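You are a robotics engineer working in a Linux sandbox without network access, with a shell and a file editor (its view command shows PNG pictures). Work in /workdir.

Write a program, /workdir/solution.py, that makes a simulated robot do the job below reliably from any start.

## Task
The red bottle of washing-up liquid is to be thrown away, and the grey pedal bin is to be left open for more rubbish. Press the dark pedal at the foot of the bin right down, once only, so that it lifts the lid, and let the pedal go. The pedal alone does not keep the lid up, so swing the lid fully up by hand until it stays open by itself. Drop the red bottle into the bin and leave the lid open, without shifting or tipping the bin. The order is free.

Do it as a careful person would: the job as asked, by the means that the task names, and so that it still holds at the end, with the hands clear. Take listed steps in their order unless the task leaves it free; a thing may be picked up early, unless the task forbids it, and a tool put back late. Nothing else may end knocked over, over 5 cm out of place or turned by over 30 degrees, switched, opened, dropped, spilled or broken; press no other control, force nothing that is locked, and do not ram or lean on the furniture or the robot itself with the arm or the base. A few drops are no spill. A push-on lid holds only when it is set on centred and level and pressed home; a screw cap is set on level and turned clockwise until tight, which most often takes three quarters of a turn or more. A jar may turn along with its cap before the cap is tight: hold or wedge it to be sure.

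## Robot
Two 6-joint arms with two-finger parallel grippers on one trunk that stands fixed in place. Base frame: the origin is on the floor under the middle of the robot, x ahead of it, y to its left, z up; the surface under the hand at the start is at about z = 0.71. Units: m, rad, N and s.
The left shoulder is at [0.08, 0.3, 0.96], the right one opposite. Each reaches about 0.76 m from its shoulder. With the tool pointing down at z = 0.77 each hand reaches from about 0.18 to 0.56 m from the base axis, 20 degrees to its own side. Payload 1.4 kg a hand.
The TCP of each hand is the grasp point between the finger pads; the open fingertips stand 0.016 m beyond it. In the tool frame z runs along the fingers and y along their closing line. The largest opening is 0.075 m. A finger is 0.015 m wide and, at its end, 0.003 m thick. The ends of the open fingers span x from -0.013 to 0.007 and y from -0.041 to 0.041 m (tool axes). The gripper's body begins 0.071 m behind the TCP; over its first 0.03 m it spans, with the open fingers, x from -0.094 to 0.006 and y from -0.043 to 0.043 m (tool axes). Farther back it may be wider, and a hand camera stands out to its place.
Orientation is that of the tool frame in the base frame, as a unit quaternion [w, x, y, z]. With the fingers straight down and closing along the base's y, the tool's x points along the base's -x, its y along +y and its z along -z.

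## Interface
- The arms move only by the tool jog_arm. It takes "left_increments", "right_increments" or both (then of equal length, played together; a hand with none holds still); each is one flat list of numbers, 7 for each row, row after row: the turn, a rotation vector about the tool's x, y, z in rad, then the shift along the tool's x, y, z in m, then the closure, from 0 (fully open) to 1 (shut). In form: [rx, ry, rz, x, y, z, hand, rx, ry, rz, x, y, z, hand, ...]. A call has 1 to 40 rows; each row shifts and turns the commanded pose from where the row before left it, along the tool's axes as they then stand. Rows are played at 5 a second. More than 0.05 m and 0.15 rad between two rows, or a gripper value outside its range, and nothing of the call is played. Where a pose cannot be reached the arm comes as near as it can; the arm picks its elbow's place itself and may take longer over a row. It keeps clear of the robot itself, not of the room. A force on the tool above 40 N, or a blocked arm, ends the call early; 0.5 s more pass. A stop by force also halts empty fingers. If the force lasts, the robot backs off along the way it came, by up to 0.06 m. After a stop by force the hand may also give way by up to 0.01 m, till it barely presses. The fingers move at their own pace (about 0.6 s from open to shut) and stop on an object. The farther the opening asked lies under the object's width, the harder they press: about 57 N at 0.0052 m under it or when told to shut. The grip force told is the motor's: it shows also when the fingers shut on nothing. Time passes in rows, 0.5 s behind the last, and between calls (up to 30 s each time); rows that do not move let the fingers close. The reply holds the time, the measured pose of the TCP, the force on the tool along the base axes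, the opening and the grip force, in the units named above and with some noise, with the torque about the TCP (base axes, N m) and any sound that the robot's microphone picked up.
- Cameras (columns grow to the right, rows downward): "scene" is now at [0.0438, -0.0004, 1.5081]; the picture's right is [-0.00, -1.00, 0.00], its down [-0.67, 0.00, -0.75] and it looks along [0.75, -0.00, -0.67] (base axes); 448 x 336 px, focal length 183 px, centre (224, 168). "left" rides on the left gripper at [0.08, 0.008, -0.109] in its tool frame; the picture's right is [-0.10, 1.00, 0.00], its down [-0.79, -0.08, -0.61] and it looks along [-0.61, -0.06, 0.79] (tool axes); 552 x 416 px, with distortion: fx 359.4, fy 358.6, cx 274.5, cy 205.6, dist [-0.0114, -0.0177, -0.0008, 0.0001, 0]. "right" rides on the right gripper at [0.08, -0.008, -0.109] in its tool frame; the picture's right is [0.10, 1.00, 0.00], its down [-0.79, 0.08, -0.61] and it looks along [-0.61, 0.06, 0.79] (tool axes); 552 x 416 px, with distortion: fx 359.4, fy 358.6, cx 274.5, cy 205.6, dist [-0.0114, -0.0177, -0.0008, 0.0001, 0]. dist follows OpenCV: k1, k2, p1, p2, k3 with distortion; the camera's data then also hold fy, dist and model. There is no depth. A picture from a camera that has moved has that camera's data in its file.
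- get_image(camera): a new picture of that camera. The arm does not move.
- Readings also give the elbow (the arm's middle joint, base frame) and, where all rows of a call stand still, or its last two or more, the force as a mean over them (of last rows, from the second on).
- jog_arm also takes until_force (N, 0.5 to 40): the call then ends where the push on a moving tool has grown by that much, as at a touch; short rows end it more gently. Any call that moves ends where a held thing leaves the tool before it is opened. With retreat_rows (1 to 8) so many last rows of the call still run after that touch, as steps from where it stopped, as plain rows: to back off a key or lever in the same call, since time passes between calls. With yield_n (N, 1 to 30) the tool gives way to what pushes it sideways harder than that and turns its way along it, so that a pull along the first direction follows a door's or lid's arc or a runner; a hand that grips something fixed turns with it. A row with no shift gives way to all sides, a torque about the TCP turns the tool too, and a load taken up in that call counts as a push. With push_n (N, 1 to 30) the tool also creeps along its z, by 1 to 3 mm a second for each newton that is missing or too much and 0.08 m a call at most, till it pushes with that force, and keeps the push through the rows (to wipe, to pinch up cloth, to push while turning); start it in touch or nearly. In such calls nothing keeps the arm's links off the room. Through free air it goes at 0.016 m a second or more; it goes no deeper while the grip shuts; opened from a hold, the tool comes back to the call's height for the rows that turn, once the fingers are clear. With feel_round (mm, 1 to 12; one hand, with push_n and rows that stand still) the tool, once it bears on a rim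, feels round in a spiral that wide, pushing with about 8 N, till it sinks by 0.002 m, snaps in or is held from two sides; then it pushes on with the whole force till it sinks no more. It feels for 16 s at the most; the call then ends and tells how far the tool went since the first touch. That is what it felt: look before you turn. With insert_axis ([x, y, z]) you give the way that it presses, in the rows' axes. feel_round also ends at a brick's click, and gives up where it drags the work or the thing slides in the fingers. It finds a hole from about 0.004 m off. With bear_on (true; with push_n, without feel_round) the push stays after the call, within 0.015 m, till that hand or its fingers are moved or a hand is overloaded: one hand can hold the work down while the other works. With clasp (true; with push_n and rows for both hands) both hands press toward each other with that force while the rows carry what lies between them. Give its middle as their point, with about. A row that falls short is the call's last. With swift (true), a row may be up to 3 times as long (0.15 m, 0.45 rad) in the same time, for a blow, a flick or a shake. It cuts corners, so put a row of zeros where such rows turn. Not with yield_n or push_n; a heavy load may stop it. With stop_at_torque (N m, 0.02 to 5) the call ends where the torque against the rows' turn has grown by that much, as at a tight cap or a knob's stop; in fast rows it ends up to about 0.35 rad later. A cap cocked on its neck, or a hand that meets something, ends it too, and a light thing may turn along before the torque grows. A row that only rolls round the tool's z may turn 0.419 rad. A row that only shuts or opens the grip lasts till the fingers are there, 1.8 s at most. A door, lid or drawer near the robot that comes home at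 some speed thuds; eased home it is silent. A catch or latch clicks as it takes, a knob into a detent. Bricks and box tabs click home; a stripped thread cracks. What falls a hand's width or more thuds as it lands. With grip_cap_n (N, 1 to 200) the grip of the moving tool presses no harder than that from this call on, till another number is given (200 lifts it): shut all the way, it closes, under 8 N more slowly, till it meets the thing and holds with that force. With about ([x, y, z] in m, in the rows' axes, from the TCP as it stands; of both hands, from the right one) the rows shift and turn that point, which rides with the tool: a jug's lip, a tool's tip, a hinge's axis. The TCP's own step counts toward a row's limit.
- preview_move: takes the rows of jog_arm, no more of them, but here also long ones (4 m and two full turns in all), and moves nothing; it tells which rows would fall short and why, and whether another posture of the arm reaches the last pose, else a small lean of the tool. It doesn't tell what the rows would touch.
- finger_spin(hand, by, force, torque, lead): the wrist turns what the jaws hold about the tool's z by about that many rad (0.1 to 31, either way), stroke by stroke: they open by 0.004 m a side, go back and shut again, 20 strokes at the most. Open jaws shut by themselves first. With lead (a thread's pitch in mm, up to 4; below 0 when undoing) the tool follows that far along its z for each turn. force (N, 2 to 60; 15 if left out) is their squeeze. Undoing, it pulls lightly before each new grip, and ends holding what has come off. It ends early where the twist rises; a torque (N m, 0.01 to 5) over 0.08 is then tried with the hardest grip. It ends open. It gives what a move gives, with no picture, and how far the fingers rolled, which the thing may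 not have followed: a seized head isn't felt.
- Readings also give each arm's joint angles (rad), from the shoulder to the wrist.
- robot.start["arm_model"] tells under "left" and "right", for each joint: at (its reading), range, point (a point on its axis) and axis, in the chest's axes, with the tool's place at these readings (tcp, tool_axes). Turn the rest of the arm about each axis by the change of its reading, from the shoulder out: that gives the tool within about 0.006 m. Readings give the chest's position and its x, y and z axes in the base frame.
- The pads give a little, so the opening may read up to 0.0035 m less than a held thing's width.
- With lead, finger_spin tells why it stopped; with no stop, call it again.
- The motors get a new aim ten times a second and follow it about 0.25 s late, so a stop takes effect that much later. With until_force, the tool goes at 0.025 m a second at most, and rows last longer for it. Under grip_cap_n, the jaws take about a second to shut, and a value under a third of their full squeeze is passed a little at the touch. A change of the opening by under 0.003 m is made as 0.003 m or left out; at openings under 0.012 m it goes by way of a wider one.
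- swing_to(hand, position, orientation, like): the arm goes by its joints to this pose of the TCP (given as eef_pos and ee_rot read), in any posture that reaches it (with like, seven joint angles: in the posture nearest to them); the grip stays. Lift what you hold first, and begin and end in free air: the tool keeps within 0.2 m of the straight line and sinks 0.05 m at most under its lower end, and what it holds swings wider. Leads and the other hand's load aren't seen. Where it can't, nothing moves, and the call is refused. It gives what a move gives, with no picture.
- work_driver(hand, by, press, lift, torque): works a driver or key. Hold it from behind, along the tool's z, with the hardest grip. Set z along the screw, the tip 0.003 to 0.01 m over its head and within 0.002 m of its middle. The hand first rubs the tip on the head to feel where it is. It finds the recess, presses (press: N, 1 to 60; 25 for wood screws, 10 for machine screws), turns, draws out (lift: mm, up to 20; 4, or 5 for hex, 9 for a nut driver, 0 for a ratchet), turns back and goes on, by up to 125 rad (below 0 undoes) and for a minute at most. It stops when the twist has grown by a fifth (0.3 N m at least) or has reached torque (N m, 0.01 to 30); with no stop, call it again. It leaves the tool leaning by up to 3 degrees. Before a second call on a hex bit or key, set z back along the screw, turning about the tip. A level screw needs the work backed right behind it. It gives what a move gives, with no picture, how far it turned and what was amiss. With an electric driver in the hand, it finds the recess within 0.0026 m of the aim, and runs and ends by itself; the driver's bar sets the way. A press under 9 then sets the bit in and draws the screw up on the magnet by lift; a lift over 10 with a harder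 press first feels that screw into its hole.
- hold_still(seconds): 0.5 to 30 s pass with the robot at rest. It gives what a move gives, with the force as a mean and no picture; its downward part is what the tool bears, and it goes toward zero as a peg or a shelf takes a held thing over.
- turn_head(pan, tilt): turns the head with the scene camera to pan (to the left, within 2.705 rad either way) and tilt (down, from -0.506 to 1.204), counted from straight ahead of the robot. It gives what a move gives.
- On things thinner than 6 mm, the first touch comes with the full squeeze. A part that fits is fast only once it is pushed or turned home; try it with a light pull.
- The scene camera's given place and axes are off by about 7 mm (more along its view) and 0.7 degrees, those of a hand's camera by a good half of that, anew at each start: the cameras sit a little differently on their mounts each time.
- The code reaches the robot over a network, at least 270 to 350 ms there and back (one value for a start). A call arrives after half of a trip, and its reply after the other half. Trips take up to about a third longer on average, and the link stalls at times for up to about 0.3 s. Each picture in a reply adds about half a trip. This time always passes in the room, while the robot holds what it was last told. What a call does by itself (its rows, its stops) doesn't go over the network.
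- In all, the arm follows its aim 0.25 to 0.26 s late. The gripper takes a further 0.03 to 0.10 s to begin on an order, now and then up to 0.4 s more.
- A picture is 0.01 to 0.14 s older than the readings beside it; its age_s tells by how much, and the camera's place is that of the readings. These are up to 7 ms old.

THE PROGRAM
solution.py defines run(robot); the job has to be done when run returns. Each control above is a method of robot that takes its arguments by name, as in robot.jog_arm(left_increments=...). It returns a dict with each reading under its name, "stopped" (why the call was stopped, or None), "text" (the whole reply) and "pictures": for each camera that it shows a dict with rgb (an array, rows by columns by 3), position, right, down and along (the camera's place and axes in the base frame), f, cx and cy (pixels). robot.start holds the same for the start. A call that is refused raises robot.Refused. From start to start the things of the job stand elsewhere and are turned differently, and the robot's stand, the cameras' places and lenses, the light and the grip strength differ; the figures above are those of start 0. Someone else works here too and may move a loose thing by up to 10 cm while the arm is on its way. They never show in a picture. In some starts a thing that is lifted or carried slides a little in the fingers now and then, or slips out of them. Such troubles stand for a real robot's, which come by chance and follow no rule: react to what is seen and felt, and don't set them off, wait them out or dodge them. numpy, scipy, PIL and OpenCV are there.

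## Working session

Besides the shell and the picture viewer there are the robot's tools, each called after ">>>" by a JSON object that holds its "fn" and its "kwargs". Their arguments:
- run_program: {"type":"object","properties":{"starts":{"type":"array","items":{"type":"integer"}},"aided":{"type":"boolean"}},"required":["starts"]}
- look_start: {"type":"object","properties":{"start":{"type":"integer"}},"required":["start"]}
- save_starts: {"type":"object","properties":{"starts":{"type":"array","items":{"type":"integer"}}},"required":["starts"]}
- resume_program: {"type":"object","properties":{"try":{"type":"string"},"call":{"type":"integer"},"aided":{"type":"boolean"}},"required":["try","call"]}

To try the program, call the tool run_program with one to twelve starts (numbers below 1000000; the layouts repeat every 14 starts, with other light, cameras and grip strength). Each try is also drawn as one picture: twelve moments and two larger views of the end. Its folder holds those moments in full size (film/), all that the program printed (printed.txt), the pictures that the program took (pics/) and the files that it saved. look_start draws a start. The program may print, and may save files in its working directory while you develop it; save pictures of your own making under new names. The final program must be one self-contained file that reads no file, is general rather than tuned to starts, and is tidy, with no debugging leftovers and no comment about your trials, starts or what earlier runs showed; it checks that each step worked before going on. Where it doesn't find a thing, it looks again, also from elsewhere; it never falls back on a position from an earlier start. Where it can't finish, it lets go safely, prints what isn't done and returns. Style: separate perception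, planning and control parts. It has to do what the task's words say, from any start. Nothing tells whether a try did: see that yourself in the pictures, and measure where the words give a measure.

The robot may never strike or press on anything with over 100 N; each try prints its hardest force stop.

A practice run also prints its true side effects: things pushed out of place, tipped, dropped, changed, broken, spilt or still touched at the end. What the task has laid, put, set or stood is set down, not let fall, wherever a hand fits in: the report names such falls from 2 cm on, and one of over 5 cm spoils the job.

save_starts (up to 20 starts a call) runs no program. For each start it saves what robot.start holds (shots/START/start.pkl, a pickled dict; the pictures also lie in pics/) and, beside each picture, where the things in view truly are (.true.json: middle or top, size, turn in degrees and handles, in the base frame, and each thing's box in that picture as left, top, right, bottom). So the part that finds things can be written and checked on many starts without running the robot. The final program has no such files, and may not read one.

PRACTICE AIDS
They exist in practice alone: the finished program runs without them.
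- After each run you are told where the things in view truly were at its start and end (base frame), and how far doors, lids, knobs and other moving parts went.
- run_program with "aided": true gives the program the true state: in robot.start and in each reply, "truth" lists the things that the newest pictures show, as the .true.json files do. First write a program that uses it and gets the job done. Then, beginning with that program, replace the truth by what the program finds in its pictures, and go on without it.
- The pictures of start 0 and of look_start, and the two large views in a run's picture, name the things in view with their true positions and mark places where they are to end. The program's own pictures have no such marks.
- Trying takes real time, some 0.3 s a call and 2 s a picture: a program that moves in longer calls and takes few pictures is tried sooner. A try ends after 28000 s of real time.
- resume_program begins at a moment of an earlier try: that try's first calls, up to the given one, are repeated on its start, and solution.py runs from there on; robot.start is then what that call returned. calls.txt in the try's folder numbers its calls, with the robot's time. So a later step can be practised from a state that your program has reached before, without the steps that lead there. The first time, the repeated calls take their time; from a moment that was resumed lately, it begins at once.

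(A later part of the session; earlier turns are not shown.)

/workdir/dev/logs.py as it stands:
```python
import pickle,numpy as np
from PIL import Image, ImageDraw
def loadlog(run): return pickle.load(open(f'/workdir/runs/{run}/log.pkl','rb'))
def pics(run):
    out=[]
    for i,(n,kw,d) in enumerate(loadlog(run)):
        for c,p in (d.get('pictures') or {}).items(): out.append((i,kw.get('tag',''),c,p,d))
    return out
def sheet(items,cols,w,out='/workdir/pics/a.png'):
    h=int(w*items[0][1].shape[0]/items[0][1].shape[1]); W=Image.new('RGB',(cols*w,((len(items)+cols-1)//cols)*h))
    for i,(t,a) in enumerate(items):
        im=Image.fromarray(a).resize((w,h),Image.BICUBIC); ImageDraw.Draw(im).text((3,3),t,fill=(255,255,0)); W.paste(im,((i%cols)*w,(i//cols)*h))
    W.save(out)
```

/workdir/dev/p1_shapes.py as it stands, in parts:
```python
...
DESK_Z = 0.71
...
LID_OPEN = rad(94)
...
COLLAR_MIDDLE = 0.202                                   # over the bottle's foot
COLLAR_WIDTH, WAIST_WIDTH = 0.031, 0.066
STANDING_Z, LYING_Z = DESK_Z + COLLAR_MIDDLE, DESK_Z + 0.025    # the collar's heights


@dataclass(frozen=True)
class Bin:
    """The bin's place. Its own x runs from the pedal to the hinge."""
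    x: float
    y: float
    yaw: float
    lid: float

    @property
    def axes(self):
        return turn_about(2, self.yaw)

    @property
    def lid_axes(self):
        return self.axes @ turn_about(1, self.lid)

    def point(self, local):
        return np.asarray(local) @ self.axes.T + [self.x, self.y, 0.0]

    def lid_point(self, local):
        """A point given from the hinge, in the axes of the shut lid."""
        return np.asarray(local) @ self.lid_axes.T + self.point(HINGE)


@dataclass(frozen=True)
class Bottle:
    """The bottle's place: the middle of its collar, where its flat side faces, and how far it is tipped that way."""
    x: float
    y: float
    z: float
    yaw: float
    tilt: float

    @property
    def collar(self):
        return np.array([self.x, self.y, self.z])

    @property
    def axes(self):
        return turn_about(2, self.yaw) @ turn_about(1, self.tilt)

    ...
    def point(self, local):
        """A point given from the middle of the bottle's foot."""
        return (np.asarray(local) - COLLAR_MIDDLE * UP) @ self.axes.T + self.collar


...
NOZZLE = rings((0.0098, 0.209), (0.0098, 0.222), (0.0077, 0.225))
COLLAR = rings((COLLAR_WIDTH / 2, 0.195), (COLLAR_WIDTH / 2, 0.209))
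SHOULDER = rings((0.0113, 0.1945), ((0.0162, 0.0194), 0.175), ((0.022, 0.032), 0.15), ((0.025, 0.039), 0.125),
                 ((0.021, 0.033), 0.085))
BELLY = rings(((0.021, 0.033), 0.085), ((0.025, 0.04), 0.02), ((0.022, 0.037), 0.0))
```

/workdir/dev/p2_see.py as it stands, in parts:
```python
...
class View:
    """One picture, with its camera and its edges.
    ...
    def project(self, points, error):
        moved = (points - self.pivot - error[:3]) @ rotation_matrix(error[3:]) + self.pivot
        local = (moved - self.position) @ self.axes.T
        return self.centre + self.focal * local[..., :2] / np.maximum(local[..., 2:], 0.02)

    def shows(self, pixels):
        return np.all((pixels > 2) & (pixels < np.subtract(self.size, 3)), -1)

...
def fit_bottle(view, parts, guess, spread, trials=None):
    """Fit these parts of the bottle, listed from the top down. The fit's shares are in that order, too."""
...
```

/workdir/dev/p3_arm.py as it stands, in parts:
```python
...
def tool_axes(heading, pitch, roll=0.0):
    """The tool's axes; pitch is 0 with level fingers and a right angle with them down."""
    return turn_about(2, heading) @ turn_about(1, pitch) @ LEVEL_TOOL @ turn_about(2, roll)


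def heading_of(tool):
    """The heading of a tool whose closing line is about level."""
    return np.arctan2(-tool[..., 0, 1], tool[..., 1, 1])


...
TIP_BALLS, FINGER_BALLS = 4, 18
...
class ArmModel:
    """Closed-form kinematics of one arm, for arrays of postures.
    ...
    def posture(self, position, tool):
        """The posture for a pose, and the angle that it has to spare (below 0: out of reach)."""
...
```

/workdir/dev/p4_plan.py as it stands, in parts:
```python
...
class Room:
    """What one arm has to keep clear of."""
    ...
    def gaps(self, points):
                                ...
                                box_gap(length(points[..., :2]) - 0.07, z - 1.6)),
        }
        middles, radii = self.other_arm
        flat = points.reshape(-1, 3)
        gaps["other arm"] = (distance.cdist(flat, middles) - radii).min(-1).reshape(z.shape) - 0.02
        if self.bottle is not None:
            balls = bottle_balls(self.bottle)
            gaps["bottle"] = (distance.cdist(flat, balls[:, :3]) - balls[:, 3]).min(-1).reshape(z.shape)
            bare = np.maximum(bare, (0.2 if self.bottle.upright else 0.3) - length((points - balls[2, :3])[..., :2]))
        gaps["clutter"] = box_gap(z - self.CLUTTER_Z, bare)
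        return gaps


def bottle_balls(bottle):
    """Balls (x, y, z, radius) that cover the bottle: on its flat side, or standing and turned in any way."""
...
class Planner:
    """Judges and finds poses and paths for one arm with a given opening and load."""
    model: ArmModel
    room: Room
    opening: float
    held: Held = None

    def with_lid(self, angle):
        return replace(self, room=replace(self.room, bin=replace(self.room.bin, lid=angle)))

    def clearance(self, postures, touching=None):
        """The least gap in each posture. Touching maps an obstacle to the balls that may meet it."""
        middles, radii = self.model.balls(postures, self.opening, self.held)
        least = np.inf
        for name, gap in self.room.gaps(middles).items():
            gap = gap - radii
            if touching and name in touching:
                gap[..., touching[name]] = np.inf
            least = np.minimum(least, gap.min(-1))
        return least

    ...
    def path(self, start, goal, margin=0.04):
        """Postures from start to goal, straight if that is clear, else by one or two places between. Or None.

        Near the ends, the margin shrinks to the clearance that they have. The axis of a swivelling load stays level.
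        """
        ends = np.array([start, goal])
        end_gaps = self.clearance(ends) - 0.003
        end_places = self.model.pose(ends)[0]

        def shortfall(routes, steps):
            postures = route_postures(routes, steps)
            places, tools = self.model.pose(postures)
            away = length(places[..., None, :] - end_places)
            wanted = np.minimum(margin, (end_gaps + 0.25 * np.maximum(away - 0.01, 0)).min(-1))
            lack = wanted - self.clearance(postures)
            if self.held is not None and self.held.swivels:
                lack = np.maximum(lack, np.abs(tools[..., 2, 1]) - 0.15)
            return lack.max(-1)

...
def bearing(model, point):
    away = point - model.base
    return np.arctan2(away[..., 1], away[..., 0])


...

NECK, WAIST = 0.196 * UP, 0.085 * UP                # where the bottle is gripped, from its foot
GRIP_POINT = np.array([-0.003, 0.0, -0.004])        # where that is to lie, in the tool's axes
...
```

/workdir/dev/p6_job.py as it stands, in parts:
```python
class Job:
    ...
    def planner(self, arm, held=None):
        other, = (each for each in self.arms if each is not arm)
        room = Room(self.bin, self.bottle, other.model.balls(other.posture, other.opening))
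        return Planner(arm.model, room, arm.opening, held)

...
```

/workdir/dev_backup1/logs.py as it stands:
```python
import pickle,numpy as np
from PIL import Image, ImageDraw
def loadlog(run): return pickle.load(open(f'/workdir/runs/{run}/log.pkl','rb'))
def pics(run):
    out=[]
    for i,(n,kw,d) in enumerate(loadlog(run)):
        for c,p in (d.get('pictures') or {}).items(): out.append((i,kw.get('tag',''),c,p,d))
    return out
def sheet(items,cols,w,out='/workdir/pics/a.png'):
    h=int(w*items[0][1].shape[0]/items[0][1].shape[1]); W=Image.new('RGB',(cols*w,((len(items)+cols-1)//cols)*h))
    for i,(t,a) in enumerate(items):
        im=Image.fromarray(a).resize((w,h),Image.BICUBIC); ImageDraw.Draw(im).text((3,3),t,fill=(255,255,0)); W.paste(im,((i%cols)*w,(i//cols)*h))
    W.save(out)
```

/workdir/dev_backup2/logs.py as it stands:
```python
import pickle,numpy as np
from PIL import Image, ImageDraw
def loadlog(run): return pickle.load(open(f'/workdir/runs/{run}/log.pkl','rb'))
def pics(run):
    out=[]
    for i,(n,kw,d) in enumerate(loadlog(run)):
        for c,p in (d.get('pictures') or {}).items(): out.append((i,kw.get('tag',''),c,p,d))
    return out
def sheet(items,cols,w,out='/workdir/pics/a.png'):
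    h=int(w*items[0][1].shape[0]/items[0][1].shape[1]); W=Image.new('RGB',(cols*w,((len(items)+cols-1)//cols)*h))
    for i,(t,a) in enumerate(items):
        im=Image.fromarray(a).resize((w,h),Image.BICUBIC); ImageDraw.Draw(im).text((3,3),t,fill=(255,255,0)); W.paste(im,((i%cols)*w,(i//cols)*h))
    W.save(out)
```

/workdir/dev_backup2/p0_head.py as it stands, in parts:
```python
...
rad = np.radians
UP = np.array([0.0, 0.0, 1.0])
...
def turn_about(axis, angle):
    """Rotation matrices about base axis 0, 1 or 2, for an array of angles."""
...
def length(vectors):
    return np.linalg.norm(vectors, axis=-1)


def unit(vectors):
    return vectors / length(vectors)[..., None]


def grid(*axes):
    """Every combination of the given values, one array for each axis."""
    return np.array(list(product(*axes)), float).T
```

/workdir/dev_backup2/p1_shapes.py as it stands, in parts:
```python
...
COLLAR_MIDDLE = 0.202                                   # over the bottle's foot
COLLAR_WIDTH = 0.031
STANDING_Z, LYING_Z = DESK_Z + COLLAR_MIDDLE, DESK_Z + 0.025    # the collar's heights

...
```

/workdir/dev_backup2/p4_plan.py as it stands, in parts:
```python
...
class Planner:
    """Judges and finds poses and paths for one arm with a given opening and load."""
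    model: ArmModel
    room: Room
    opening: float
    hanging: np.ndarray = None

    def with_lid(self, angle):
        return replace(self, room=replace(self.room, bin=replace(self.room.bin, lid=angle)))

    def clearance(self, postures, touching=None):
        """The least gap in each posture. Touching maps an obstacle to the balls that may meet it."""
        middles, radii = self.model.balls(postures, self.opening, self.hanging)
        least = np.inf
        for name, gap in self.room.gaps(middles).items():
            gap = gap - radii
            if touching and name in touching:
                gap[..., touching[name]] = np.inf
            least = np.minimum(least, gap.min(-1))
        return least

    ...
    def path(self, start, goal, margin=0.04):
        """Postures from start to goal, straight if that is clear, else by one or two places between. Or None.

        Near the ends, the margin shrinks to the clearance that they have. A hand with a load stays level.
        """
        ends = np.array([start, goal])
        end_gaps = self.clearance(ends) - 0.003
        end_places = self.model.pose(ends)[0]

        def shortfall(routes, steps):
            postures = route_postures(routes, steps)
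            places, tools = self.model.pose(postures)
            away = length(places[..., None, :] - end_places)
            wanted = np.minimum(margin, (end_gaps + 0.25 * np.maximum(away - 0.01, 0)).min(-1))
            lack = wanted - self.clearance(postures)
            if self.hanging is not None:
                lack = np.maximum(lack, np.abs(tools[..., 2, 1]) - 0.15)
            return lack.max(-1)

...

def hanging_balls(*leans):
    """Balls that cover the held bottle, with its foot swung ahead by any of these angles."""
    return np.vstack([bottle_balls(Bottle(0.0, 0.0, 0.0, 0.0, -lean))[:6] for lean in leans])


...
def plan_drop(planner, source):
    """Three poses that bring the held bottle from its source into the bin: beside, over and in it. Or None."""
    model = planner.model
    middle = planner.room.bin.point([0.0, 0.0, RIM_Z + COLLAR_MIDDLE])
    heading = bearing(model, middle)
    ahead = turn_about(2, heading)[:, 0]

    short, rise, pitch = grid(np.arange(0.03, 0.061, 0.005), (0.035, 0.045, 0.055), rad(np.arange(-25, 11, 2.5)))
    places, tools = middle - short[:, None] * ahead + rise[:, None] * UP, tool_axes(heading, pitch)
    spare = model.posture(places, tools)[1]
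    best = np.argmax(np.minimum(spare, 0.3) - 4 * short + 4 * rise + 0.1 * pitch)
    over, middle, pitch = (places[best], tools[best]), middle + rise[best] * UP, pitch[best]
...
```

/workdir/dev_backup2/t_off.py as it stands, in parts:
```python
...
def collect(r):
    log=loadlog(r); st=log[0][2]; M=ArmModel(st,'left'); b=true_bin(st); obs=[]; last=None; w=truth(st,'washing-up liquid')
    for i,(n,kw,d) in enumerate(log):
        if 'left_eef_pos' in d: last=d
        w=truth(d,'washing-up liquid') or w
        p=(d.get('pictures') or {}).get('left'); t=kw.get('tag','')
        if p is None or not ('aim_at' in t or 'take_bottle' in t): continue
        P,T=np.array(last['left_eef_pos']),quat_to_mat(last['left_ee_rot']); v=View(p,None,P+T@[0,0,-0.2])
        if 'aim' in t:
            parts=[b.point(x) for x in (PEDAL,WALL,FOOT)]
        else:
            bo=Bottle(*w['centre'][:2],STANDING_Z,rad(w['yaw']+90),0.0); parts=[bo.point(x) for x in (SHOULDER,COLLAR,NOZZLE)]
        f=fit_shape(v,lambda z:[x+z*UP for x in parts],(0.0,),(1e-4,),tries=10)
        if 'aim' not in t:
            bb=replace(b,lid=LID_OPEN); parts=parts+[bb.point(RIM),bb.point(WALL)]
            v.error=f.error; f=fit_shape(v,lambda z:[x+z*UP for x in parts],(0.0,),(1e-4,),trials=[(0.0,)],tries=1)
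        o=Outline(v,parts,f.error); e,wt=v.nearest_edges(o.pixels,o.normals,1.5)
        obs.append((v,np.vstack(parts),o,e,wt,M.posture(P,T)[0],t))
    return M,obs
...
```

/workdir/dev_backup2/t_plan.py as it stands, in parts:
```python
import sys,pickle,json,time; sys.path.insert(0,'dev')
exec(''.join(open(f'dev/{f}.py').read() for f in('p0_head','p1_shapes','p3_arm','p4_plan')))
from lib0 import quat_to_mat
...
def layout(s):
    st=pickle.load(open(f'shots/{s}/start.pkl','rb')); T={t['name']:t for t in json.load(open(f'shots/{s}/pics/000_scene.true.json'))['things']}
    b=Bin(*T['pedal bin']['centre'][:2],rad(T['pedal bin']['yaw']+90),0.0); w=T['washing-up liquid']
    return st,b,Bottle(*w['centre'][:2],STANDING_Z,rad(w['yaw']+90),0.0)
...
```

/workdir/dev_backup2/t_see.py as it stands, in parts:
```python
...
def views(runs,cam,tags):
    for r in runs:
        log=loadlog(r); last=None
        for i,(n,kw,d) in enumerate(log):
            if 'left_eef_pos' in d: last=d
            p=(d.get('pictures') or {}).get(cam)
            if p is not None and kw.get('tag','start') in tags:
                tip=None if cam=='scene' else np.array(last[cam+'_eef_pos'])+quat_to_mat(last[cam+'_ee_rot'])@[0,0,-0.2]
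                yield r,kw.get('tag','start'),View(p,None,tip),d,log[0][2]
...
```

```bash
cd /workdir; cat > dev/sb.sh <<'EOF'
#!/bin/bash
sed -E 's/<[a-z_]+//; s/\| [-0-9.]+ [0-9.]+ \([^)]*\)/|/; s/stopped in row/ROW/; s/\((left|right) hand\): the held.*one\./SLIP/; s/ +/ /g' runs/$1/detail.txt | grep -vE "${2:-^XX}" | cut -c1-130
EOF
chmod +x dev/sb.sh; dev/sb.sh 014_start49 | head -70
```

```text
 2 bin [ 0.555 -0.095 -0.211] 228 [0.47 0.91 0.75 0.85 0.89 0.91] [ 0. 0. 1.2 -0.4 -0.1 0. ]
 3 bottle [ 0.574 0.074 0.735 319.122 97.933] 33 [0.28 0.3 0.68 0.77] [ 0. 0. 1.2 -0.4 -0.1 0. ]
4 grip_bottle l 245.7 288,323,990 miss 0,0,0 off 0,0,0 L0.0 F -2,-2,-2 w 75 | ('510,130,735', 90) 
5 travel l 249.0 459,175,845 miss 1,-2,-2 off 0,0,0 L0.0 F -5,3,0 w 75 | ('510,130,735', 90) 
 6 cap [ 0.58 0.066 0.733 314.902 92.685] 95 [0.36 0.74 0.7 0.67] [-1.7 2.3 6.5 2.8 1.4 1.8]
7 grip_bottle l 253.7 490,156,807 miss -4,2,-4 off -6,13,4 L0.0 F -3,2,2 w 75 | ('510,130,735', 90) 
 8 cap [ 0.566 0.083 0.736 314.832 89.9 ] 107 [0.89 0.75 0.81 0.66] [ 2.2 -2.2 -3.7 4.6 1.6 1.7]
9 grip_bottle l 257.9 473,171,773 miss 2,3,10 off -3,14,-7 L0.0 F 9,-3,-2 w 75 | ('510,130,735', 90) 
 10 cap [ 0.574 0.083 0.735 314.75 90.108] 111 [0. 0.86 0.71 0.68] [-0.3 -2.1 -0.4 5.3 0.5 1.2]
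11 grip_bottle l 261.9 484,174,790 miss 0,-2,-7 off -1,16,-4 L0.0 F -5,1,1 w 75 | ('510,130,735', 90) 
12 grip_bottle l 263.2 484,173,783 miss 0,0,0 off -1,16,-4 L0.0 F -7,2,1 w 75 | ('510,130,735', 90) 
13 grip_bottle l 266.9 485,165,737 miss 5,2,-3 off -1,16,-4 L0.0 F -6,2,3 w 75 | ('510,131,735', 90) 
14 grip_bottle l 268.1 486,166,735 miss 4,1,-1 off -1,16,-4 L0.0 F -9,3,2 w 75 | ('511,131,735', 90) 
15 grip_bottle l 269.4 487,166,735 miss 4,2,-1 off -1,16,-4 L0.0 F -2,1,6 w 75 | ('511,131,735', 90) 
16 grip_bottle l 270.6 487,166,735 miss 3,1,-1 off -1,16,-4 L0.0 F 4,-1,4 w 74 | ('511,131,735', 90) 
17 let_go l 272.2 487,166,735 miss 3,1,-1 off -1,16,-4 L0.0 F 3,0,4 w 75 | ('511,131,735', 90) 
18 let_go l 274.1 487,166,735 miss 3,1,-1 off -1,16,-4 L0.0 F 2,0,4 w 75 | ('511,131,735', 90) 
19 back_off l 278.1 479,175,877 miss -1,1,16 off -1,17,-3 L0.0 F 0,0,-2 w 75 | ('513,133,735', 90) 
 20 bottle [ 0.579 0.078 0.731 317.204 92.793] 34 [0.13 0.26 0.72 0.7 ] [-0. 0. 1.3 -0.4 -0.1 0. ]
21 travel l 283.8 269,325,964 miss 1,5,16 off -12,12,-4 L0.0 F 2,0,2 w 75 | ('513,133,735', 90) 
 22 bottle [ 0.578 0.078 0.731 317.266 93.451] 32 [0.25 0.29 0.71 0.68] [ 0. 0. 1.3 -0.4 -0.1 0. ]
23 grip_bottle l 287.4 269,325,964 miss 1,5,16 off -12,12,-4 L0.0 F 3,0,0 w 75 | ('513,133,735', 90) 
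24 travel l 290.6 473,186,826 miss -5,-5,4 off -1,17,-3 L0.0 F -2,0,0 w 75 | ('513,133,735', 90) 
 25 cap [ 0.577 0.087 0.731 316.107 90.406] 97 [0.7 0.81 0.76 0.69] [ 0.1 -4.5 -0.3 5.7 1.5 1.5]
26 grip_bottle l 295.0 487,173,805 miss -5,4,-2 off -4,16,-4 L0.0 F -9,2,2 w 75 | ('513,133,735', 90) 
 27 cap [ 0.57 0.096 0.732 316.454 89.588] 103 [0.61 0.74 0.8 0.65] [ 2.1 -7.1 -5.5 6.2 1.7 1. ]
28 grip_bottle l 299.1 479,184,779 miss -1,0,5 off -3,14,-10 L0.0 F 5,-2,1 w 75 | ('513,133,735', 90) 
 29 cap [ 0.571 0.097 0.732 316.073 89.73 ] 107 [0. 0.77 0.79 0.62] [ 1.8 -7.4 -5.1 6.7 0.9 1. ]
30 grip_bottle l 303.2 478,187,778 miss 1,-1,5 off -1,16,-10 L0.0 F 5,-2,-2 w 75 | ('513,133,735', 90) 
31 grip_bottle l 304.5 478,186,783 miss 0,0,0 off -1,16,-10 L0.0 F 8,-2,-1 w 75 | ('513,133,735', 90) 
32 grip_bottle l 308.2 485,178,747 miss 0,2,-13 off -1,16,-10 L0.0 F -6,1,2 w 75 | ('513,132,735', 90) 
33 grip_bottle l 309.4 486,177,733 miss -1,3,1 off -1,16,-10 L0.0 F -7,2,4 w 75 | ('515,134,735', 90) 
34 grip_bottle l 311.2 486,178,734 miss -1,2,0 off -1,16,-10 L0.0 F -4,1,4 w 70 | ('516,135,735', 90) 
35 lift_bottle l 312.7 486,177,735 miss -1,3,-1 off -1,16,-10 L-5.5 F -5,1,-1 w 70 | ('517,135,735', 90) 
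36 lift_bottle l 314.3 484,185,744 miss -1,1,15 off -1,16,-9 L-5.5 F 4,-2,-8 w 70 | ('514,143,742', 91) 
37 lift_bottle l 316.4 489,190,786 miss -7,2,-2 off 0,16,-9 L-10.7 F 4,-1,-7 w 70 | ('518,147,784', 89) 
38 lift_bottle l 318.1 485,196,809 miss -5,3,0 off 0,16,-9 L-10.1 F 5,-1,-7 w 70 | ('514,153,807', 89) 
39 lift_bottle l 319.8 478,204,831 miss 0,1,3 off 0,16,-9 L-10.2 F 4,-1,-8 w 70 | ('507,161,829', 90) 
40 lift_bottle l 321.4 476,209,860 miss 1,3,-1 off 0,16,-9 L-11.2 F 1,0,-9 w 70 | ('505,166,858', 90) 
41 lift_bottle l 323.2 472,216,884 miss 4,2,0 off 0,16,-9 L-10.9 F 2,-2,-7 w 70 | ('501,173,883', 90) 
42 travel l 331.7 452,161,1321 miss 30,14,-51 off 13,9,-10 L-10.8 F 3,-1,-1 w 70 | ('461,147,1352', 5) 
 43 bin [ 0.554 -0.095 -0.144] 215 [0.91 0.75 0.84 0.8 0.61] [ 0. 0. 1. -0.4 -0.1 0. ]
44 bring_into_bin l 335.2 472,178,1308 miss 10,-2,-38 off 12,8,-12 L-10.8 F -3,0,-10 w 70 | ('484,165,1340', 7) 
45 bring_into_bin l 336.5 472,177,1309 miss 10,-1,-39 off 12,8,-12 L-10.8 F -3,1,-7 w 70 | ('484,164,1341', 7) 
46 bring_into_bin l 337.8 473,178,1309 miss 9,-3,-39 off 12,8,-12 L-10.8 F -3,0,-10 w 70 | ('484,165,1341', 7) 
47 bring_into_bin l 339.1 473,179,1310 miss 9,-3,-40 off 12,8,-12 L-10.8 F -3,0,-9 w 70 | ('484,165,1342', 7) 
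48 bring_into_bin l 344.3 528,-60,1305 miss 3,-16,-35 off 14,3,-11 L-10.8 F -5,3,-10 w 70 | ('536,-75,1334', 7) 
49 bring_into_bin l 345.5 520,-72,1305 miss 11,-5,-35 off 14,3,-12 L-10.8 F -8,6,-14 w 70 | ('527,-86,1335', 7) 
50 bring_into_bin l 346.8 521,-71,1306 miss 10,-5,-36 off 14,3,-12 L-10.8 F -7,7,-12 w 70 | ('528,-86,1336', 7) 
51 bring_into_bin l 348.1 522,-69,1307 miss 9,-7,-37 off 14,3,-12 L-10.8 F -4,2,-9 w 70 | ('528,-85,1336', 7) 
52 bring_into_bin l 349.3 522,-69,1307 miss 10,-7,-37 off 14,3,-12 L-10.8 F -2,2,-8 w 70 | ('528,-85,1336', 7) 
53 bring_into_bin l 351.4 547,-79,1248 miss 0,-9,-48 off 14,3,-12 L-10.8 F 0,0,-3 w 70 | ('553,-96,1277', 8) 
54 bring_into_bin l 352.7 545,-83,1248 miss 2,-6,-48 off 14,3,-12 L-10.8 F 0,1,-3 w 70 | ('553,-96,1277', 8) 
55 bring_into_bin l 353.9 544,-84,1247 miss 3,-4,-47 off 14,3,-12 L-10.8 F 0,1,-3 w 70 | ('552,-98,1277', 7) 
56 bring_into_bin l 355.2 542,-88,1247 miss 5,0,-47 off 14,3,-12 L-10.8 F -3,2,-5 w 70 | ('549,-102,1276', 7) 
57 bring_into_bin l 356.5 542,-87,1248 miss 5,-2,-48 off 14,3,-12 L-10.8 F 2,-1,-2 w 70 | ('549,-102,1276', 7) 
58 let_go l 357.7 543,-86,1247 miss 4,-2,-47 off 14,3,-12 L-10.8 F 0,0,-2 w 75 | ('550,-103,1260', 8) 
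59 let_go l 359.6 543,-86,1247 miss 4,-2,-47 off 14,3,-12 L-10.8 F 0,-1,-2 w 75 | ('550,-103,1260', 8) 
 60 bottle [ 1.135 -0.232 0.736 271.686 90.861] 14 [0.39 0.45 0.43 0.55] [ 0. 0. 1.2 -0.4 -0.1 0. ]
61 travel l 368.8 299,302,948 miss -29,28,32 off -10,10,-12 L0.0 F 4,0,-7 w 75 | ('335,289,944', 89) 
 62 bottle [ 0.301 0.331 0.737 254.226 89.459] 25 [0.24 0.37 0.57 0.44] [ 0. 0. 1.1 -0.4 -0.1 0. ]
 bottle None
 bottle None
 bottle None
 bottle None
 bottle None
 bottle None
```

View /workdir/runs/014_start49/film.png

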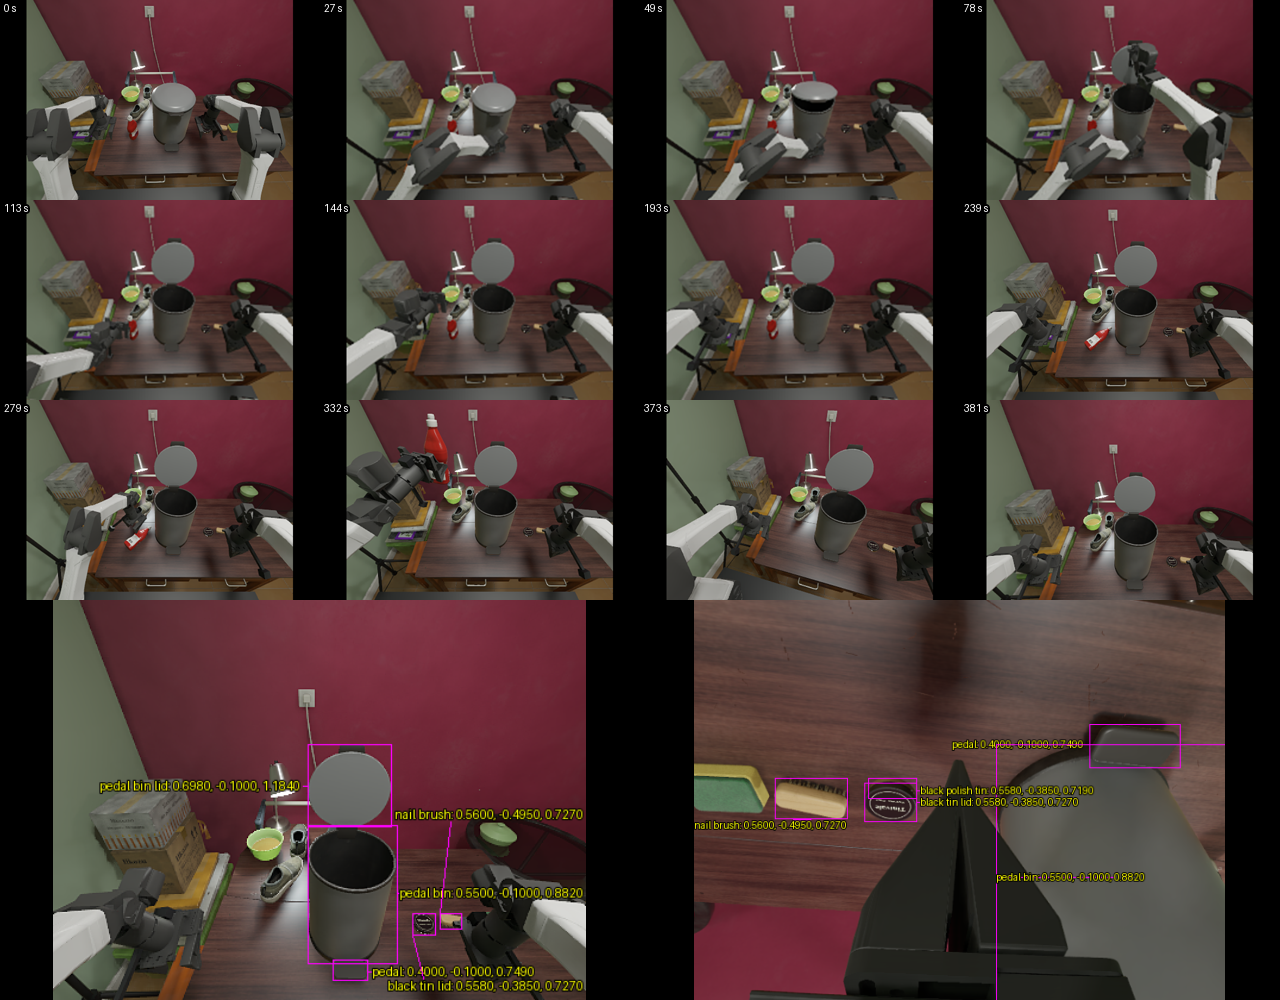

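```bash
cd /workdir; python3 - <<'EOF'
import sys; sys.path.insert(0,'dev')
from logs import *
P=[(f'{i}',p['rgb']) for i,t,c,p,d in pics('014_start49') if c=='left' and i<31]
sheet(P,3,400)
EOF
```

```text
(no output)
```

View /workdir/pics/a.png

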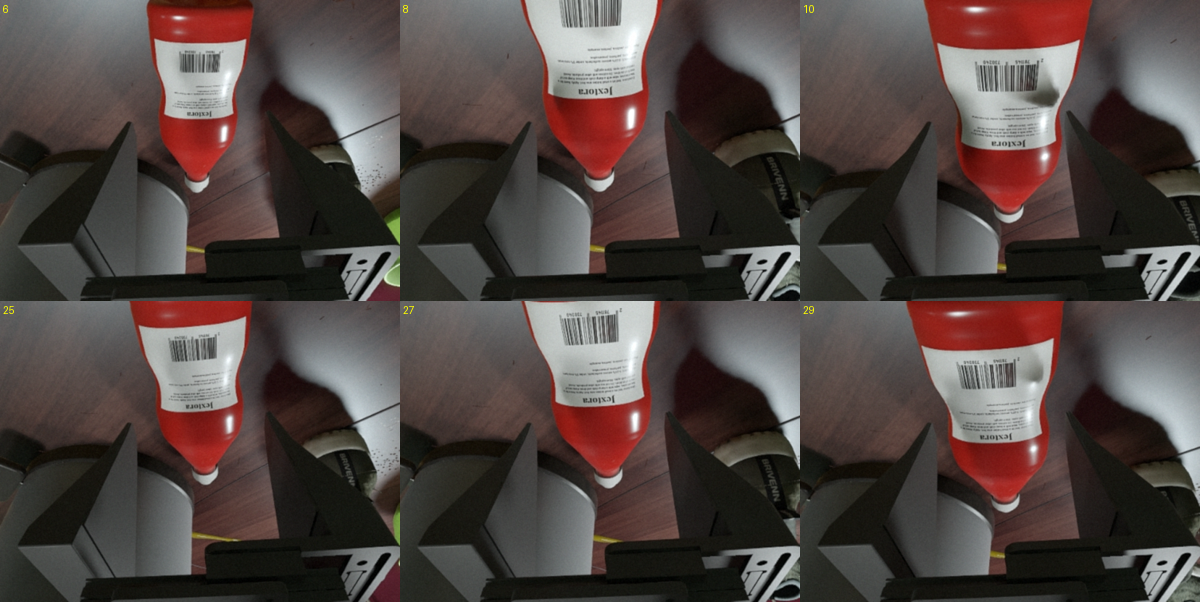

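```bash
cd /workdir; cat > dev/t_prof.py <<'EOF'
import sys; sys.path.insert(0,'dev')
from logs import *
exec(''.join(open(f'dev/{f}.py').read() for f in('p0_head','p1_shapes','p2_see','p3_arm')))
def note(*a): pass
np.set_printoptions(precision=3,suppress=True,linewidth=200)
for i,t,c,p,d in pics('014_start49'):
    if i not in (6,25,10): continue
    w,x,y,z=d['left_ee_rot']; R=Rotation.from_quat([x,y,z,w]).as_matrix()
    v=View(p,np.zeros(6),np.array(d['left_eef_pos'])+R@[0,0,-0.2])
    W=[t for t in d['truth'] if 'wash' in t['name']][0]; yaw=rad(W['yaw']-90)
    g=Bottle(*(np.array(W['centre'])+0.0895*turn_about(2,yaw)[:,0]),yaw,np.pi/2)
    f=fit_bottle(v,(NOZZLE,COLLAR,SHOULDER,BELLY),g,(0.001,0.001,0.001,rad(0.5),rad(1)))
    b=Bottle(*f.figures); print(i,f.matched,f.error*np.repeat([1e3,57.3],3))
    out=[]
    for h in np.arange(0.01,0.2,0.01):
        ys=np.arange(-0.05,0.0501,0.0002); px=v.project(b.point(np.column_stack([0*ys,ys,h+0*ys])),f.error)
        ok=v.shows(px); 
        if not ok.all(): out.append('--'); continue
        rgb=np.stack([ndimage.map_coordinates(v.rgb[...,k],px.T[::-1],order=1) for k in range(3)],-1)
        red=np.nonzero((rgb[:,0]+8)/(rgb[:,1]+8)>2.4)[0]
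        out.append(f'{h*1000:.0f}:{(ys[red[-1]]-ys[red[0]])*1000:.0f}' if len(red) else '--')
    print(' '.join(out))
EOF
python3 dev/t_prof.py
```

```text
Traceback (most recent call last):
  File "/workdir/dev/t_prof.py", line 8, in <module>
    w,x,y,z=d['left_ee_rot']; R=Rotation.from_quat([x,y,z,w]).as_matrix()
            ~^^^^^^^^^^^^^^^
KeyError: 'left_ee_rot'
```

```bash
cd /workdir; sed -i "s/    w,x,y,z=d\['left_ee_rot'\]/    d=dict(loadlog('014_start49')[i-1][2],**d); w,x,y,z=d['left_ee_rot']/" dev/t_prof.py; python3 dev/t_prof.py
```

```text
6 [0.577 0.791 0.697 0.674] [-10.672   9.034   6.271   2.107   1.059   1.456]
10:80 20:80 30:80 40:78 -- 60:0 70:69 80:73 90:78 100:80 110:80 120:80 130:78 140:73 150:64 160:56 170:45 180:36 190:26
10 [0.    0.859 0.701 0.691] [ 5.66  -4.303 -2.156  2.173  2.294  1.437]
-- 20:79 30:80 40:80 50:79 -- -- -- 90:2 100:75 110:79 120:79 130:79 140:78 150:74 160:65 170:50 180:43 190:33
25 [0.551 0.797 0.77  0.68 ] [ 1.792 -2.438 -0.111  2.348  2.251  2.101]
-- -- 30:79 40:79 50:78 -- -- 80:68 90:72 100:76 110:79 120:79 130:78 140:76 150:68 160:59 170:49 180:38 190:27
```

```bash
cd /workdir; cat > dev/ed.py <<'EOF'
def sub(path, old, new):
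    s=open(path).read()
    assert s.count(old)==1, (path, old, s.count(old))
    open(path,'w').write(s.replace(old,new))
def between(path, a, b, new):
    s=open(path).read(); i=s.index(a); j=s.index(b,i) if b else len(s)
    open(path,'w').write(s[:i]+new+s[j:])
EOF
cp dev_backup2/p3_arm.py dev/p3_arm.py
python3 - <<'EOF'
import sys; sys.path.insert(0,'dev')
from ed import *
sub('dev/p1_shapes.py','COLLAR_WIDTH, WAIST_WIDTH = 0.031, 0.066\n','COLLAR_WIDTH = 0.031\n')
P='dev/p4_plan.py'
sub(P,'    held: Held = None','    hanging: np.ndarray = None')
sub(P,'self.opening, self.held)','self.opening, self.hanging)')
sub(P,'The axis of a swivelling load stays level.','A hand with a load stays level.')
sub(P,'            if self.held is not None and self.held.swivels:','            if self.hanging is not None:')
old=open('dev_backup2/p4_plan.py').read()
tail=old[old.index('def hanging_balls'):].replace('''    model = planner.model
    middle = planner.room.bin.point''','''    model, planner = planner.model, replace(planner, room=replace(planner.room, bottle=None), opening=COLLAR_WIDTH)
    middle = planner.room.bin.point''')
between(P,'NECK, WAIST =',None,'''@dataclass(frozen=True)
class Hold:
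    """A place to grip the bottle: its height from the foot, and the openings that the shut fingers may have there."""
    height: float
    narrowest: float
    widest: float


# The body is too wide to drop out of the open fingers, so the waist serves only to drag a fallen bottle.
NECK, WAIST = Hold(0.196, 0.023, 0.039), Hold(0.075, 0.06, 0.08)
GRIP_POINT = np.array([-0.003, 0.0, -0.004])        # where the hold is to lie, in the tool's axes
STAND_OFF = 0.10


@dataclass(frozen=True)
class Grip:
    """A hold, the tool's axes for it, the step that the hand is to make with the bottle, and their merit."""
    hold: Hold
    tool: np.ndarray
    step: np.ndarray
    merit: float


def grip_place(bottle, hold, tools):
    """The hand's place at a hold, with the fingertips clear of the desk."""
    place = bottle.point(hold.height * UP) - tools @ GRIP_POINT
    return place + np.maximum(DESK_Z + 0.025 - place[..., 2:], 0) * UP


def plan_grip(planner, hold, step):
    """A grip with the closing line level and square to the bottle."""
    bottle = planner.room.bottle
    if bottle.upright:
        swing, pitch = grid(rad(np.arange(-60, 61, 5)), rad(np.arange(0, 61, 5)))
        tools = tool_axes(bearing(planner.model, bottle.collar) + swing, pitch)
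        awkward = 0.01 * np.abs(pitch - rad(10)) + 0.015 * np.abs(swing)
    else:
        side, swing, pitch = grid((0.0, np.pi), rad([-10, 0, 10]) * (hold is NECK), rad(np.arange(40, 111, 5)))
        tools = tool_axes(bottle.yaw + side + swing, pitch)
        awkward = 0.01 * np.abs(pitch - rad(70)) + 0.03 * np.abs(swing)
    touching = {"bottle": slice(0, FINGER_BALLS), "desk": slice(0, FINGER_BALLS)}
    merit = np.min([planner.merit(grip_place(bottle, hold, tools) + offset, tools, touching)
                    for offset in (-STAND_OFF * tools[..., 2], 0.0, step)], 0)
    best = np.argmax(np.minimum(merit, 0.035) - awkward)
    return Grip(hold, tools[best], step, merit[best])


def plan_lift(planner):
    """A grip on the neck that lifts the bottle clear of the desk. A fallen one swivels upright on the way."""
    bottle = planner.room.bottle
    inward = -turn_about(2, bearing(planner.model, bottle.collar))[:, 0]
    return plan_grip(planner, NECK, 0.075 * UP if bottle.upright else 0.25 * UP + 0.06 * inward)


def plan_drag(planner):
    """A grip on the waist that drags a fallen bottle, foot first, to where its neck can be gripped."""
    bottle = planner.room.bottle
    grips = []
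    for way in np.arange(0.06, 0.25, 0.02):
        step = -way * turn_about(2, bottle.yaw)[:, 0]
        dragged = replace(bottle, x=bottle.x + step[0], y=bottle.y + step[1])
        balls = bottle_balls(dragged)
        gaps = planner.room.gaps(balls[:, :3])
        if np.min([gaps["wall"], gaps["pedal"]] - balls[:, 3]) < 0.01:
            break
        grip = plan_grip(planner, WAIST, step)
        lift = plan_lift(replace(planner, room=replace(planner.room, bottle=dragged)))
        grips.append(replace(grip, merit=min(grip.merit, lift.merit - 0.005)))
    return max(grips, key=lambda grip: min(grip.merit, 0.015), default=None)


def facing_out(model, position, tool):
    """The tool's axes, turned about the vertical till the hand faces away from its shoulder."""
    return turn_about(2, bearing(model, position) - heading_of(tool)) @ tool


'''+tail)
EOF
cat > dev/t_lie2.py <<'EOF'
import sys; sys.path.insert(0,'dev')
from t_plan import *
far=(np.array([[0,0,5.]]),np.array([0.]))
rng=np.random.default_rng(0)
tot=[]
for s in range(14):
    st,b,bo=layout(s); b=replace(b,lid=LID_OPEN)
    M={k:ArmModel(st,k) for k in('left','right')}
    res=[];ways=[];bad=[]
    while len(res)<30:
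        yaw=bo.yaw+np.pi*rng.integers(2)+rad(35)*rng.normal(); u=turn_about(2,yaw)[:,0]
        d=0.225+0.01*rng.normal()
        while True:
            c=bo.collar+d*u; lie=Bottle(c[0],c[1],LYING_Z,yaw,np.pi/2); B=bottle_balls(lie)
            if (np.hypot(B[:,0]-b.x,B[:,1]-b.y)-B[:,3]).min()>0.125: break
            d-=0.01
        P=[Planner(M[k],Room(b,lie,far),0.075) for k in M]
        n=max(plan_lift(p).merit for p in P)>0.012; w=False
        if not n:
            g=plan_drag(P[0]); w=g is not None and g.merit>0.012
            if w: ways.append(length(g.step))
            else: bad.append(int(np.degrees(yaw)%360))
        res.append([n,n or w])
    tot+=res; print(s,np.mean(res,0),bo.collar[:2],np.round(np.percentile(ways,[0,50,100]),2) if ways else '',sorted(bad)[::2])
print(np.mean(tot,0))
EOF
time python3 dev/t_lie2.py
```

```text
0 [0.367 0.633] [0.522 0.168] [0.06 0.06 0.24] [249, 308, 312, 317, 342, 353]
1 [0.467 1.   ] [0.461 0.228] [0.06 0.08 0.1 ] []
2 [0.3   0.833] [0.436 0.067] [0.06 0.08 0.1 ] [203, 330, 340]
3 [0.167 0.167] [0.754 0.206]  [16, 75, 81, 95, 117, 120, 248, 264, 270, 281, 285, 286, 348]
4 [0.267 0.9  ] [0.466 0.152] [0.06 0.08 0.12] [324, 329]
5 [0.333 0.567] [0.516 0.098] [0.06 0.06 0.06] [22, 34, 51, 65, 214, 226, 241]
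6 [0.2 0.2] [0.7  0.02]  [1, 17, 24, 33, 55, 79, 176, 187, 205, 217, 239, 337]
7 [0.4 0.8] [0.513 0.164] [0.06 0.08 0.14] [233, 236, 247]
8 [0.433 0.867] [0.526 0.187] [0.06 0.1  0.16] [2, 235]
9 [0.333 1.   ] [0.436 0.21 ] [0.06 0.07 0.12] []
10 [0.4 1. ] [0.466 0.211] [0.06 0.07 0.12] []
11 [0.367 0.9  ] [0.512 0.191] [0.06 0.1  0.16] [245, 250]
12 [0.667 1.   ] [0.51  0.231] [0.06 0.08 0.1 ] []
13 [0.667 1.   ] [0.432 0.245] [0.06 0.08 0.1 ] []
[0.383 0.776]
real	0m33.687s
user	0m33.797s
sys	0m0.068s
```

```bash
cd /workdir; python3 - <<'EOF'
import sys; sys.path.insert(0,'dev')
from ed import *
sub('dev/p4_plan.py','''        balls = bottle_balls(dragged)
        gaps = planner.room.gaps(balls[:, :3])
        if np.min([gaps["wall"], gaps["pedal"]] - balls[:, 3]) < 0.01:
            break
''','''        gaps = planner.room.gaps(dragged.point(BELLY))
        if min(gaps["wall"].min(), gaps["pedal"].min()) < 0.005:
            break
''')
EOF
cat >> dev/t_lie2.py <<'EOF'
def why(s,yaw):
    st,b,bo=layout(s); b=replace(b,lid=LID_OPEN); M=ArmModel(st,'left'); u=turn_about(2,yaw)[:,0]; d=0.225
    while True:
        c=bo.collar+d*u; lie=Bottle(c[0],c[1],LYING_Z,yaw,np.pi/2); B=bottle_balls(lie)
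        if (np.hypot(B[:,0]-b.x,B[:,1]-b.y)-B[:,3]).min()>0.125: break
        d-=0.01
    P=Planner(M,Room(b,lie,far),0.075); print(s,round(np.degrees(yaw)),lie.collar)
    for hold in (NECK,WAIST):
        g=plan_grip(P,hold,np.zeros(3)); q,sp=M.posture(grip_place(lie,hold,g.tool),g.tool); m,r=M.balls(q,0.075)
        G={k:(round(float((v-r)[18:].min()),3),int((v-r)[18:].argmin())+18,round(float((v-r)[:18].min()),3)) for k,v in P.room.gaps(m).items()}
        print('  ',hold.height,round(g.merit,3),hpr(g.tool),round(float(sp),2),{k:v for k,v in G.items() if v[0]<0.02 or (v[2]<0.02 and k not in('desk','bottle'))})
for s,y in ((0,249),(0,312),(0,345),(5,34),(5,60),(5,226),(7,236),(4,326)): why(s,rad(y))
EOF
python3 dev/t_lie2.py
```

```text
0 [0.367 0.633] [0.522 0.168] [0.06 0.06 0.24] [249, 308, 312, 317, 342, 353]
1 [0.467 1.   ] [0.461 0.228] [0.06 0.08 0.1 ] []
2 [0.3   0.833] [0.436 0.067] [0.06 0.08 0.1 ] [203, 330, 340]
3 [0.167 0.167] [0.754 0.206]  [16, 75, 81, 95, 117, 120, 248, 264, 270, 281, 285, 286, 348]
4 [0.267 0.9  ] [0.466 0.152] [0.06 0.08 0.12] [324, 329]
5 [0.333 0.567] [0.516 0.098] [0.06 0.06 0.06] [22, 34, 51, 65, 214, 226, 241]
6 [0.2 0.2] [0.7  0.02]  [1, 17, 24, 33, 55, 79, 176, 187, 205, 217, 239, 337]
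7 [0.4 0.8] [0.513 0.164] [0.06 0.08 0.14] [233, 236, 247]
8 [0.433 0.867] [0.526 0.187] [0.06 0.1  0.16] [2, 235]
9 [0.333 1.   ] [0.436 0.21 ] [0.06 0.07 0.12] []
10 [0.4 1. ] [0.466 0.211] [0.06 0.07 0.12] []
11 [0.367 0.9  ] [0.512 0.191] [0.06 0.1  0.16] [245, 250]
12 [0.667 1.   ] [0.51  0.231] [0.06 0.08 0.1 ] []
13 [0.667 1.   ] [0.432 0.245] [0.06 0.08 0.1 ] []
[0.383 0.776]
0 249 [0.463 0.014 0.735]
   0.196 -0.015 [-111.   50.    0.] 0.61 {'wall': (-0.01, 23, -0.01), 'bottle': (-0.015, 33, 0.012)}
   0.075 0.029 [-111.   65.    0.] 0.41 {}
0 312 [0.673 0.001 0.735]
   0.196 -0.033 [-48.  40.  -0.] 0.05 {'wall': (-0.013, 24, -0.01), 'desk': (0.007, 33, 0.013), 'bottle': (-0.033, 33, 0.01)}
   0.075 0.009 [-48.  45.  -0.] 1.03 {'wall': (0.029, 24, 0.009), 'bottle': (0.016, 19, -0.005)}
0 345 [0.739 0.11  0.735]
   0.196 -0.06 [-15.  40.  -0.] -0.25 {'desk': (0.007, 33, 0.013), 'bottle': (-0.032, 33, 0.007)}
   0.075 0.029 [-15.  65.   0.] 0.41 {}
5 34 [0.703 0.224 0.735]
   0.196 -0.028 [24. 45. -0.] 0.28 {'bottle': (-0.028, 33, 0.005)}
   0.075 0.026 [34. 65.  0.] 0.4 {}
5 60 [0.629 0.293 0.735]
   0.196 0.018 [50. 65. -0.] 0.23 {'bottle': (0.018, 33, 0.009)}
   0.075 0.033 [-120.   90.    0.] 0.27 {}
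5 226 [ 0.415 -0.006  0.735]
   0.196 -0.013 [46. 40.  0.] 0.27 {'wall': (-0.008, 24, -0.013), 'pedal': (0.018, 18, 0.005), 'desk': (0.007, 33, 0.013)}
   0.075 0.009 [46. 90. -0.] 0.52 {'wall': (0.009, 33, 0.013)}
7 236 [ 0.387 -0.023  0.735]
   0.196 -0.009 [ 56.  80. 180.] 0.63 {'wall': (-0.008, 34, -0.007), 'pedal': (0.025, 26, -0.009)}
   0.075 0.026 [-124.   85.  180.] 0.7 {}
4 326 [0.653 0.026 0.735]
   0.196 -0.017 [-34.  50.   0.] 0.2 {'wall': (-0.01, 21, -0.013), 'bottle': (-0.015, 33, 0.012)}
   0.075 0.007 [-34.  45.   0.] 1.17 {'wall': (0.027, 24, 0.007), 'bottle': (0.016, 19, -0.005)}
```

```bash
cd /workdir; python3 - <<'EOF'
import sys; sys.path.insert(0,'dev')
from ed import *
P='dev/p4_plan.py'
sub(P,'(0.2 if self.bottle.upright else 0.3)','(0.2 if self.bottle.upright else 0.4)')
between(P,'def plan_drag','def facing_out','''def plan_drag(planner):
    """A grip on the waist that drags a fallen bottle, foot first and off the bin, to where its neck can be gripped."""
    room, bottle = planner.room, planner.room.bottle
    off_bin = unit((bottle.point(0.1 * UP) - room.bin.point(np.zeros(3))) * [1, 1, 0])
    steps = [aside * off_bin - way * turn_about(2, bottle.yaw)[:, 0]
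             for way, aside in product(np.arange(0.06, 0.25, 0.03), (0.0, 0.05))]
    grips = []
    for step in sorted(steps, key=length):
        dragged = replace(bottle, x=bottle.x + step[0], y=bottle.y + step[1])
        gaps = room.gaps(dragged.point(BELLY))
        grip = plan_grip(planner, WAIST, step)
        lift = plan_lift(replace(planner, room=replace(room, bottle=dragged)))
        grips.append(replace(grip, merit=min(grip.merit, lift.merit - 0.005, gaps["wall"].min(), gaps["pedal"].min())))
    return max(grips, key=lambda grip: min(grip.merit, 0.015))


''')
EOF
sed -i '/^def why/,$d' dev/t_lie2.py; sed -i 's/g.merit>0.012/g.merit>0.006/' dev/t_lie2.py; python3 dev/t_lie2.py
```

```text
0 [0.367 1.   ] [0.522 0.168] [0.06 0.15 0.18] []
1 [0.467 1.   ] [0.461 0.228] [0.06 0.08 0.11] []
2 [0.3 0.9] [0.436 0.067] [0.05 0.08 0.11] [227, 340]
3 [0.2 0.2] [0.754 0.206]  [16, 75, 81, 95, 117, 237, 256, 265, 277, 283, 285, 324]
4 [0.267 1.   ] [0.466 0.152] [0.05 0.09 0.12] []
5 [0.333 0.867] [0.516 0.098] [0.02 0.06 0.15] [214, 226]
6 [0.233 0.233] [0.7  0.02]  [1, 17, 24, 33, 55, 79, 183, 189, 209, 238, 314, 354]
7 [0.4 1. ] [0.513 0.164] [0.05 0.09 0.16] []
8 [0.433 1.   ] [0.526 0.187] [0.06 0.11 0.17] []
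9 [0.333 1.   ] [0.436 0.21 ] [0.06 0.07 0.11] []
10 [0.4 1. ] [0.466 0.211] [0.06 0.07 0.11] []
11 [0.367 1.   ] [0.512 0.191] [0.05 0.09 0.13] []
12 [0.667 1.   ] [0.51  0.231] [0.05 0.09 0.12] []
13 [0.667 1.   ] [0.432 0.245] [0.06 0.09 0.09] []
[0.388 0.871]
```

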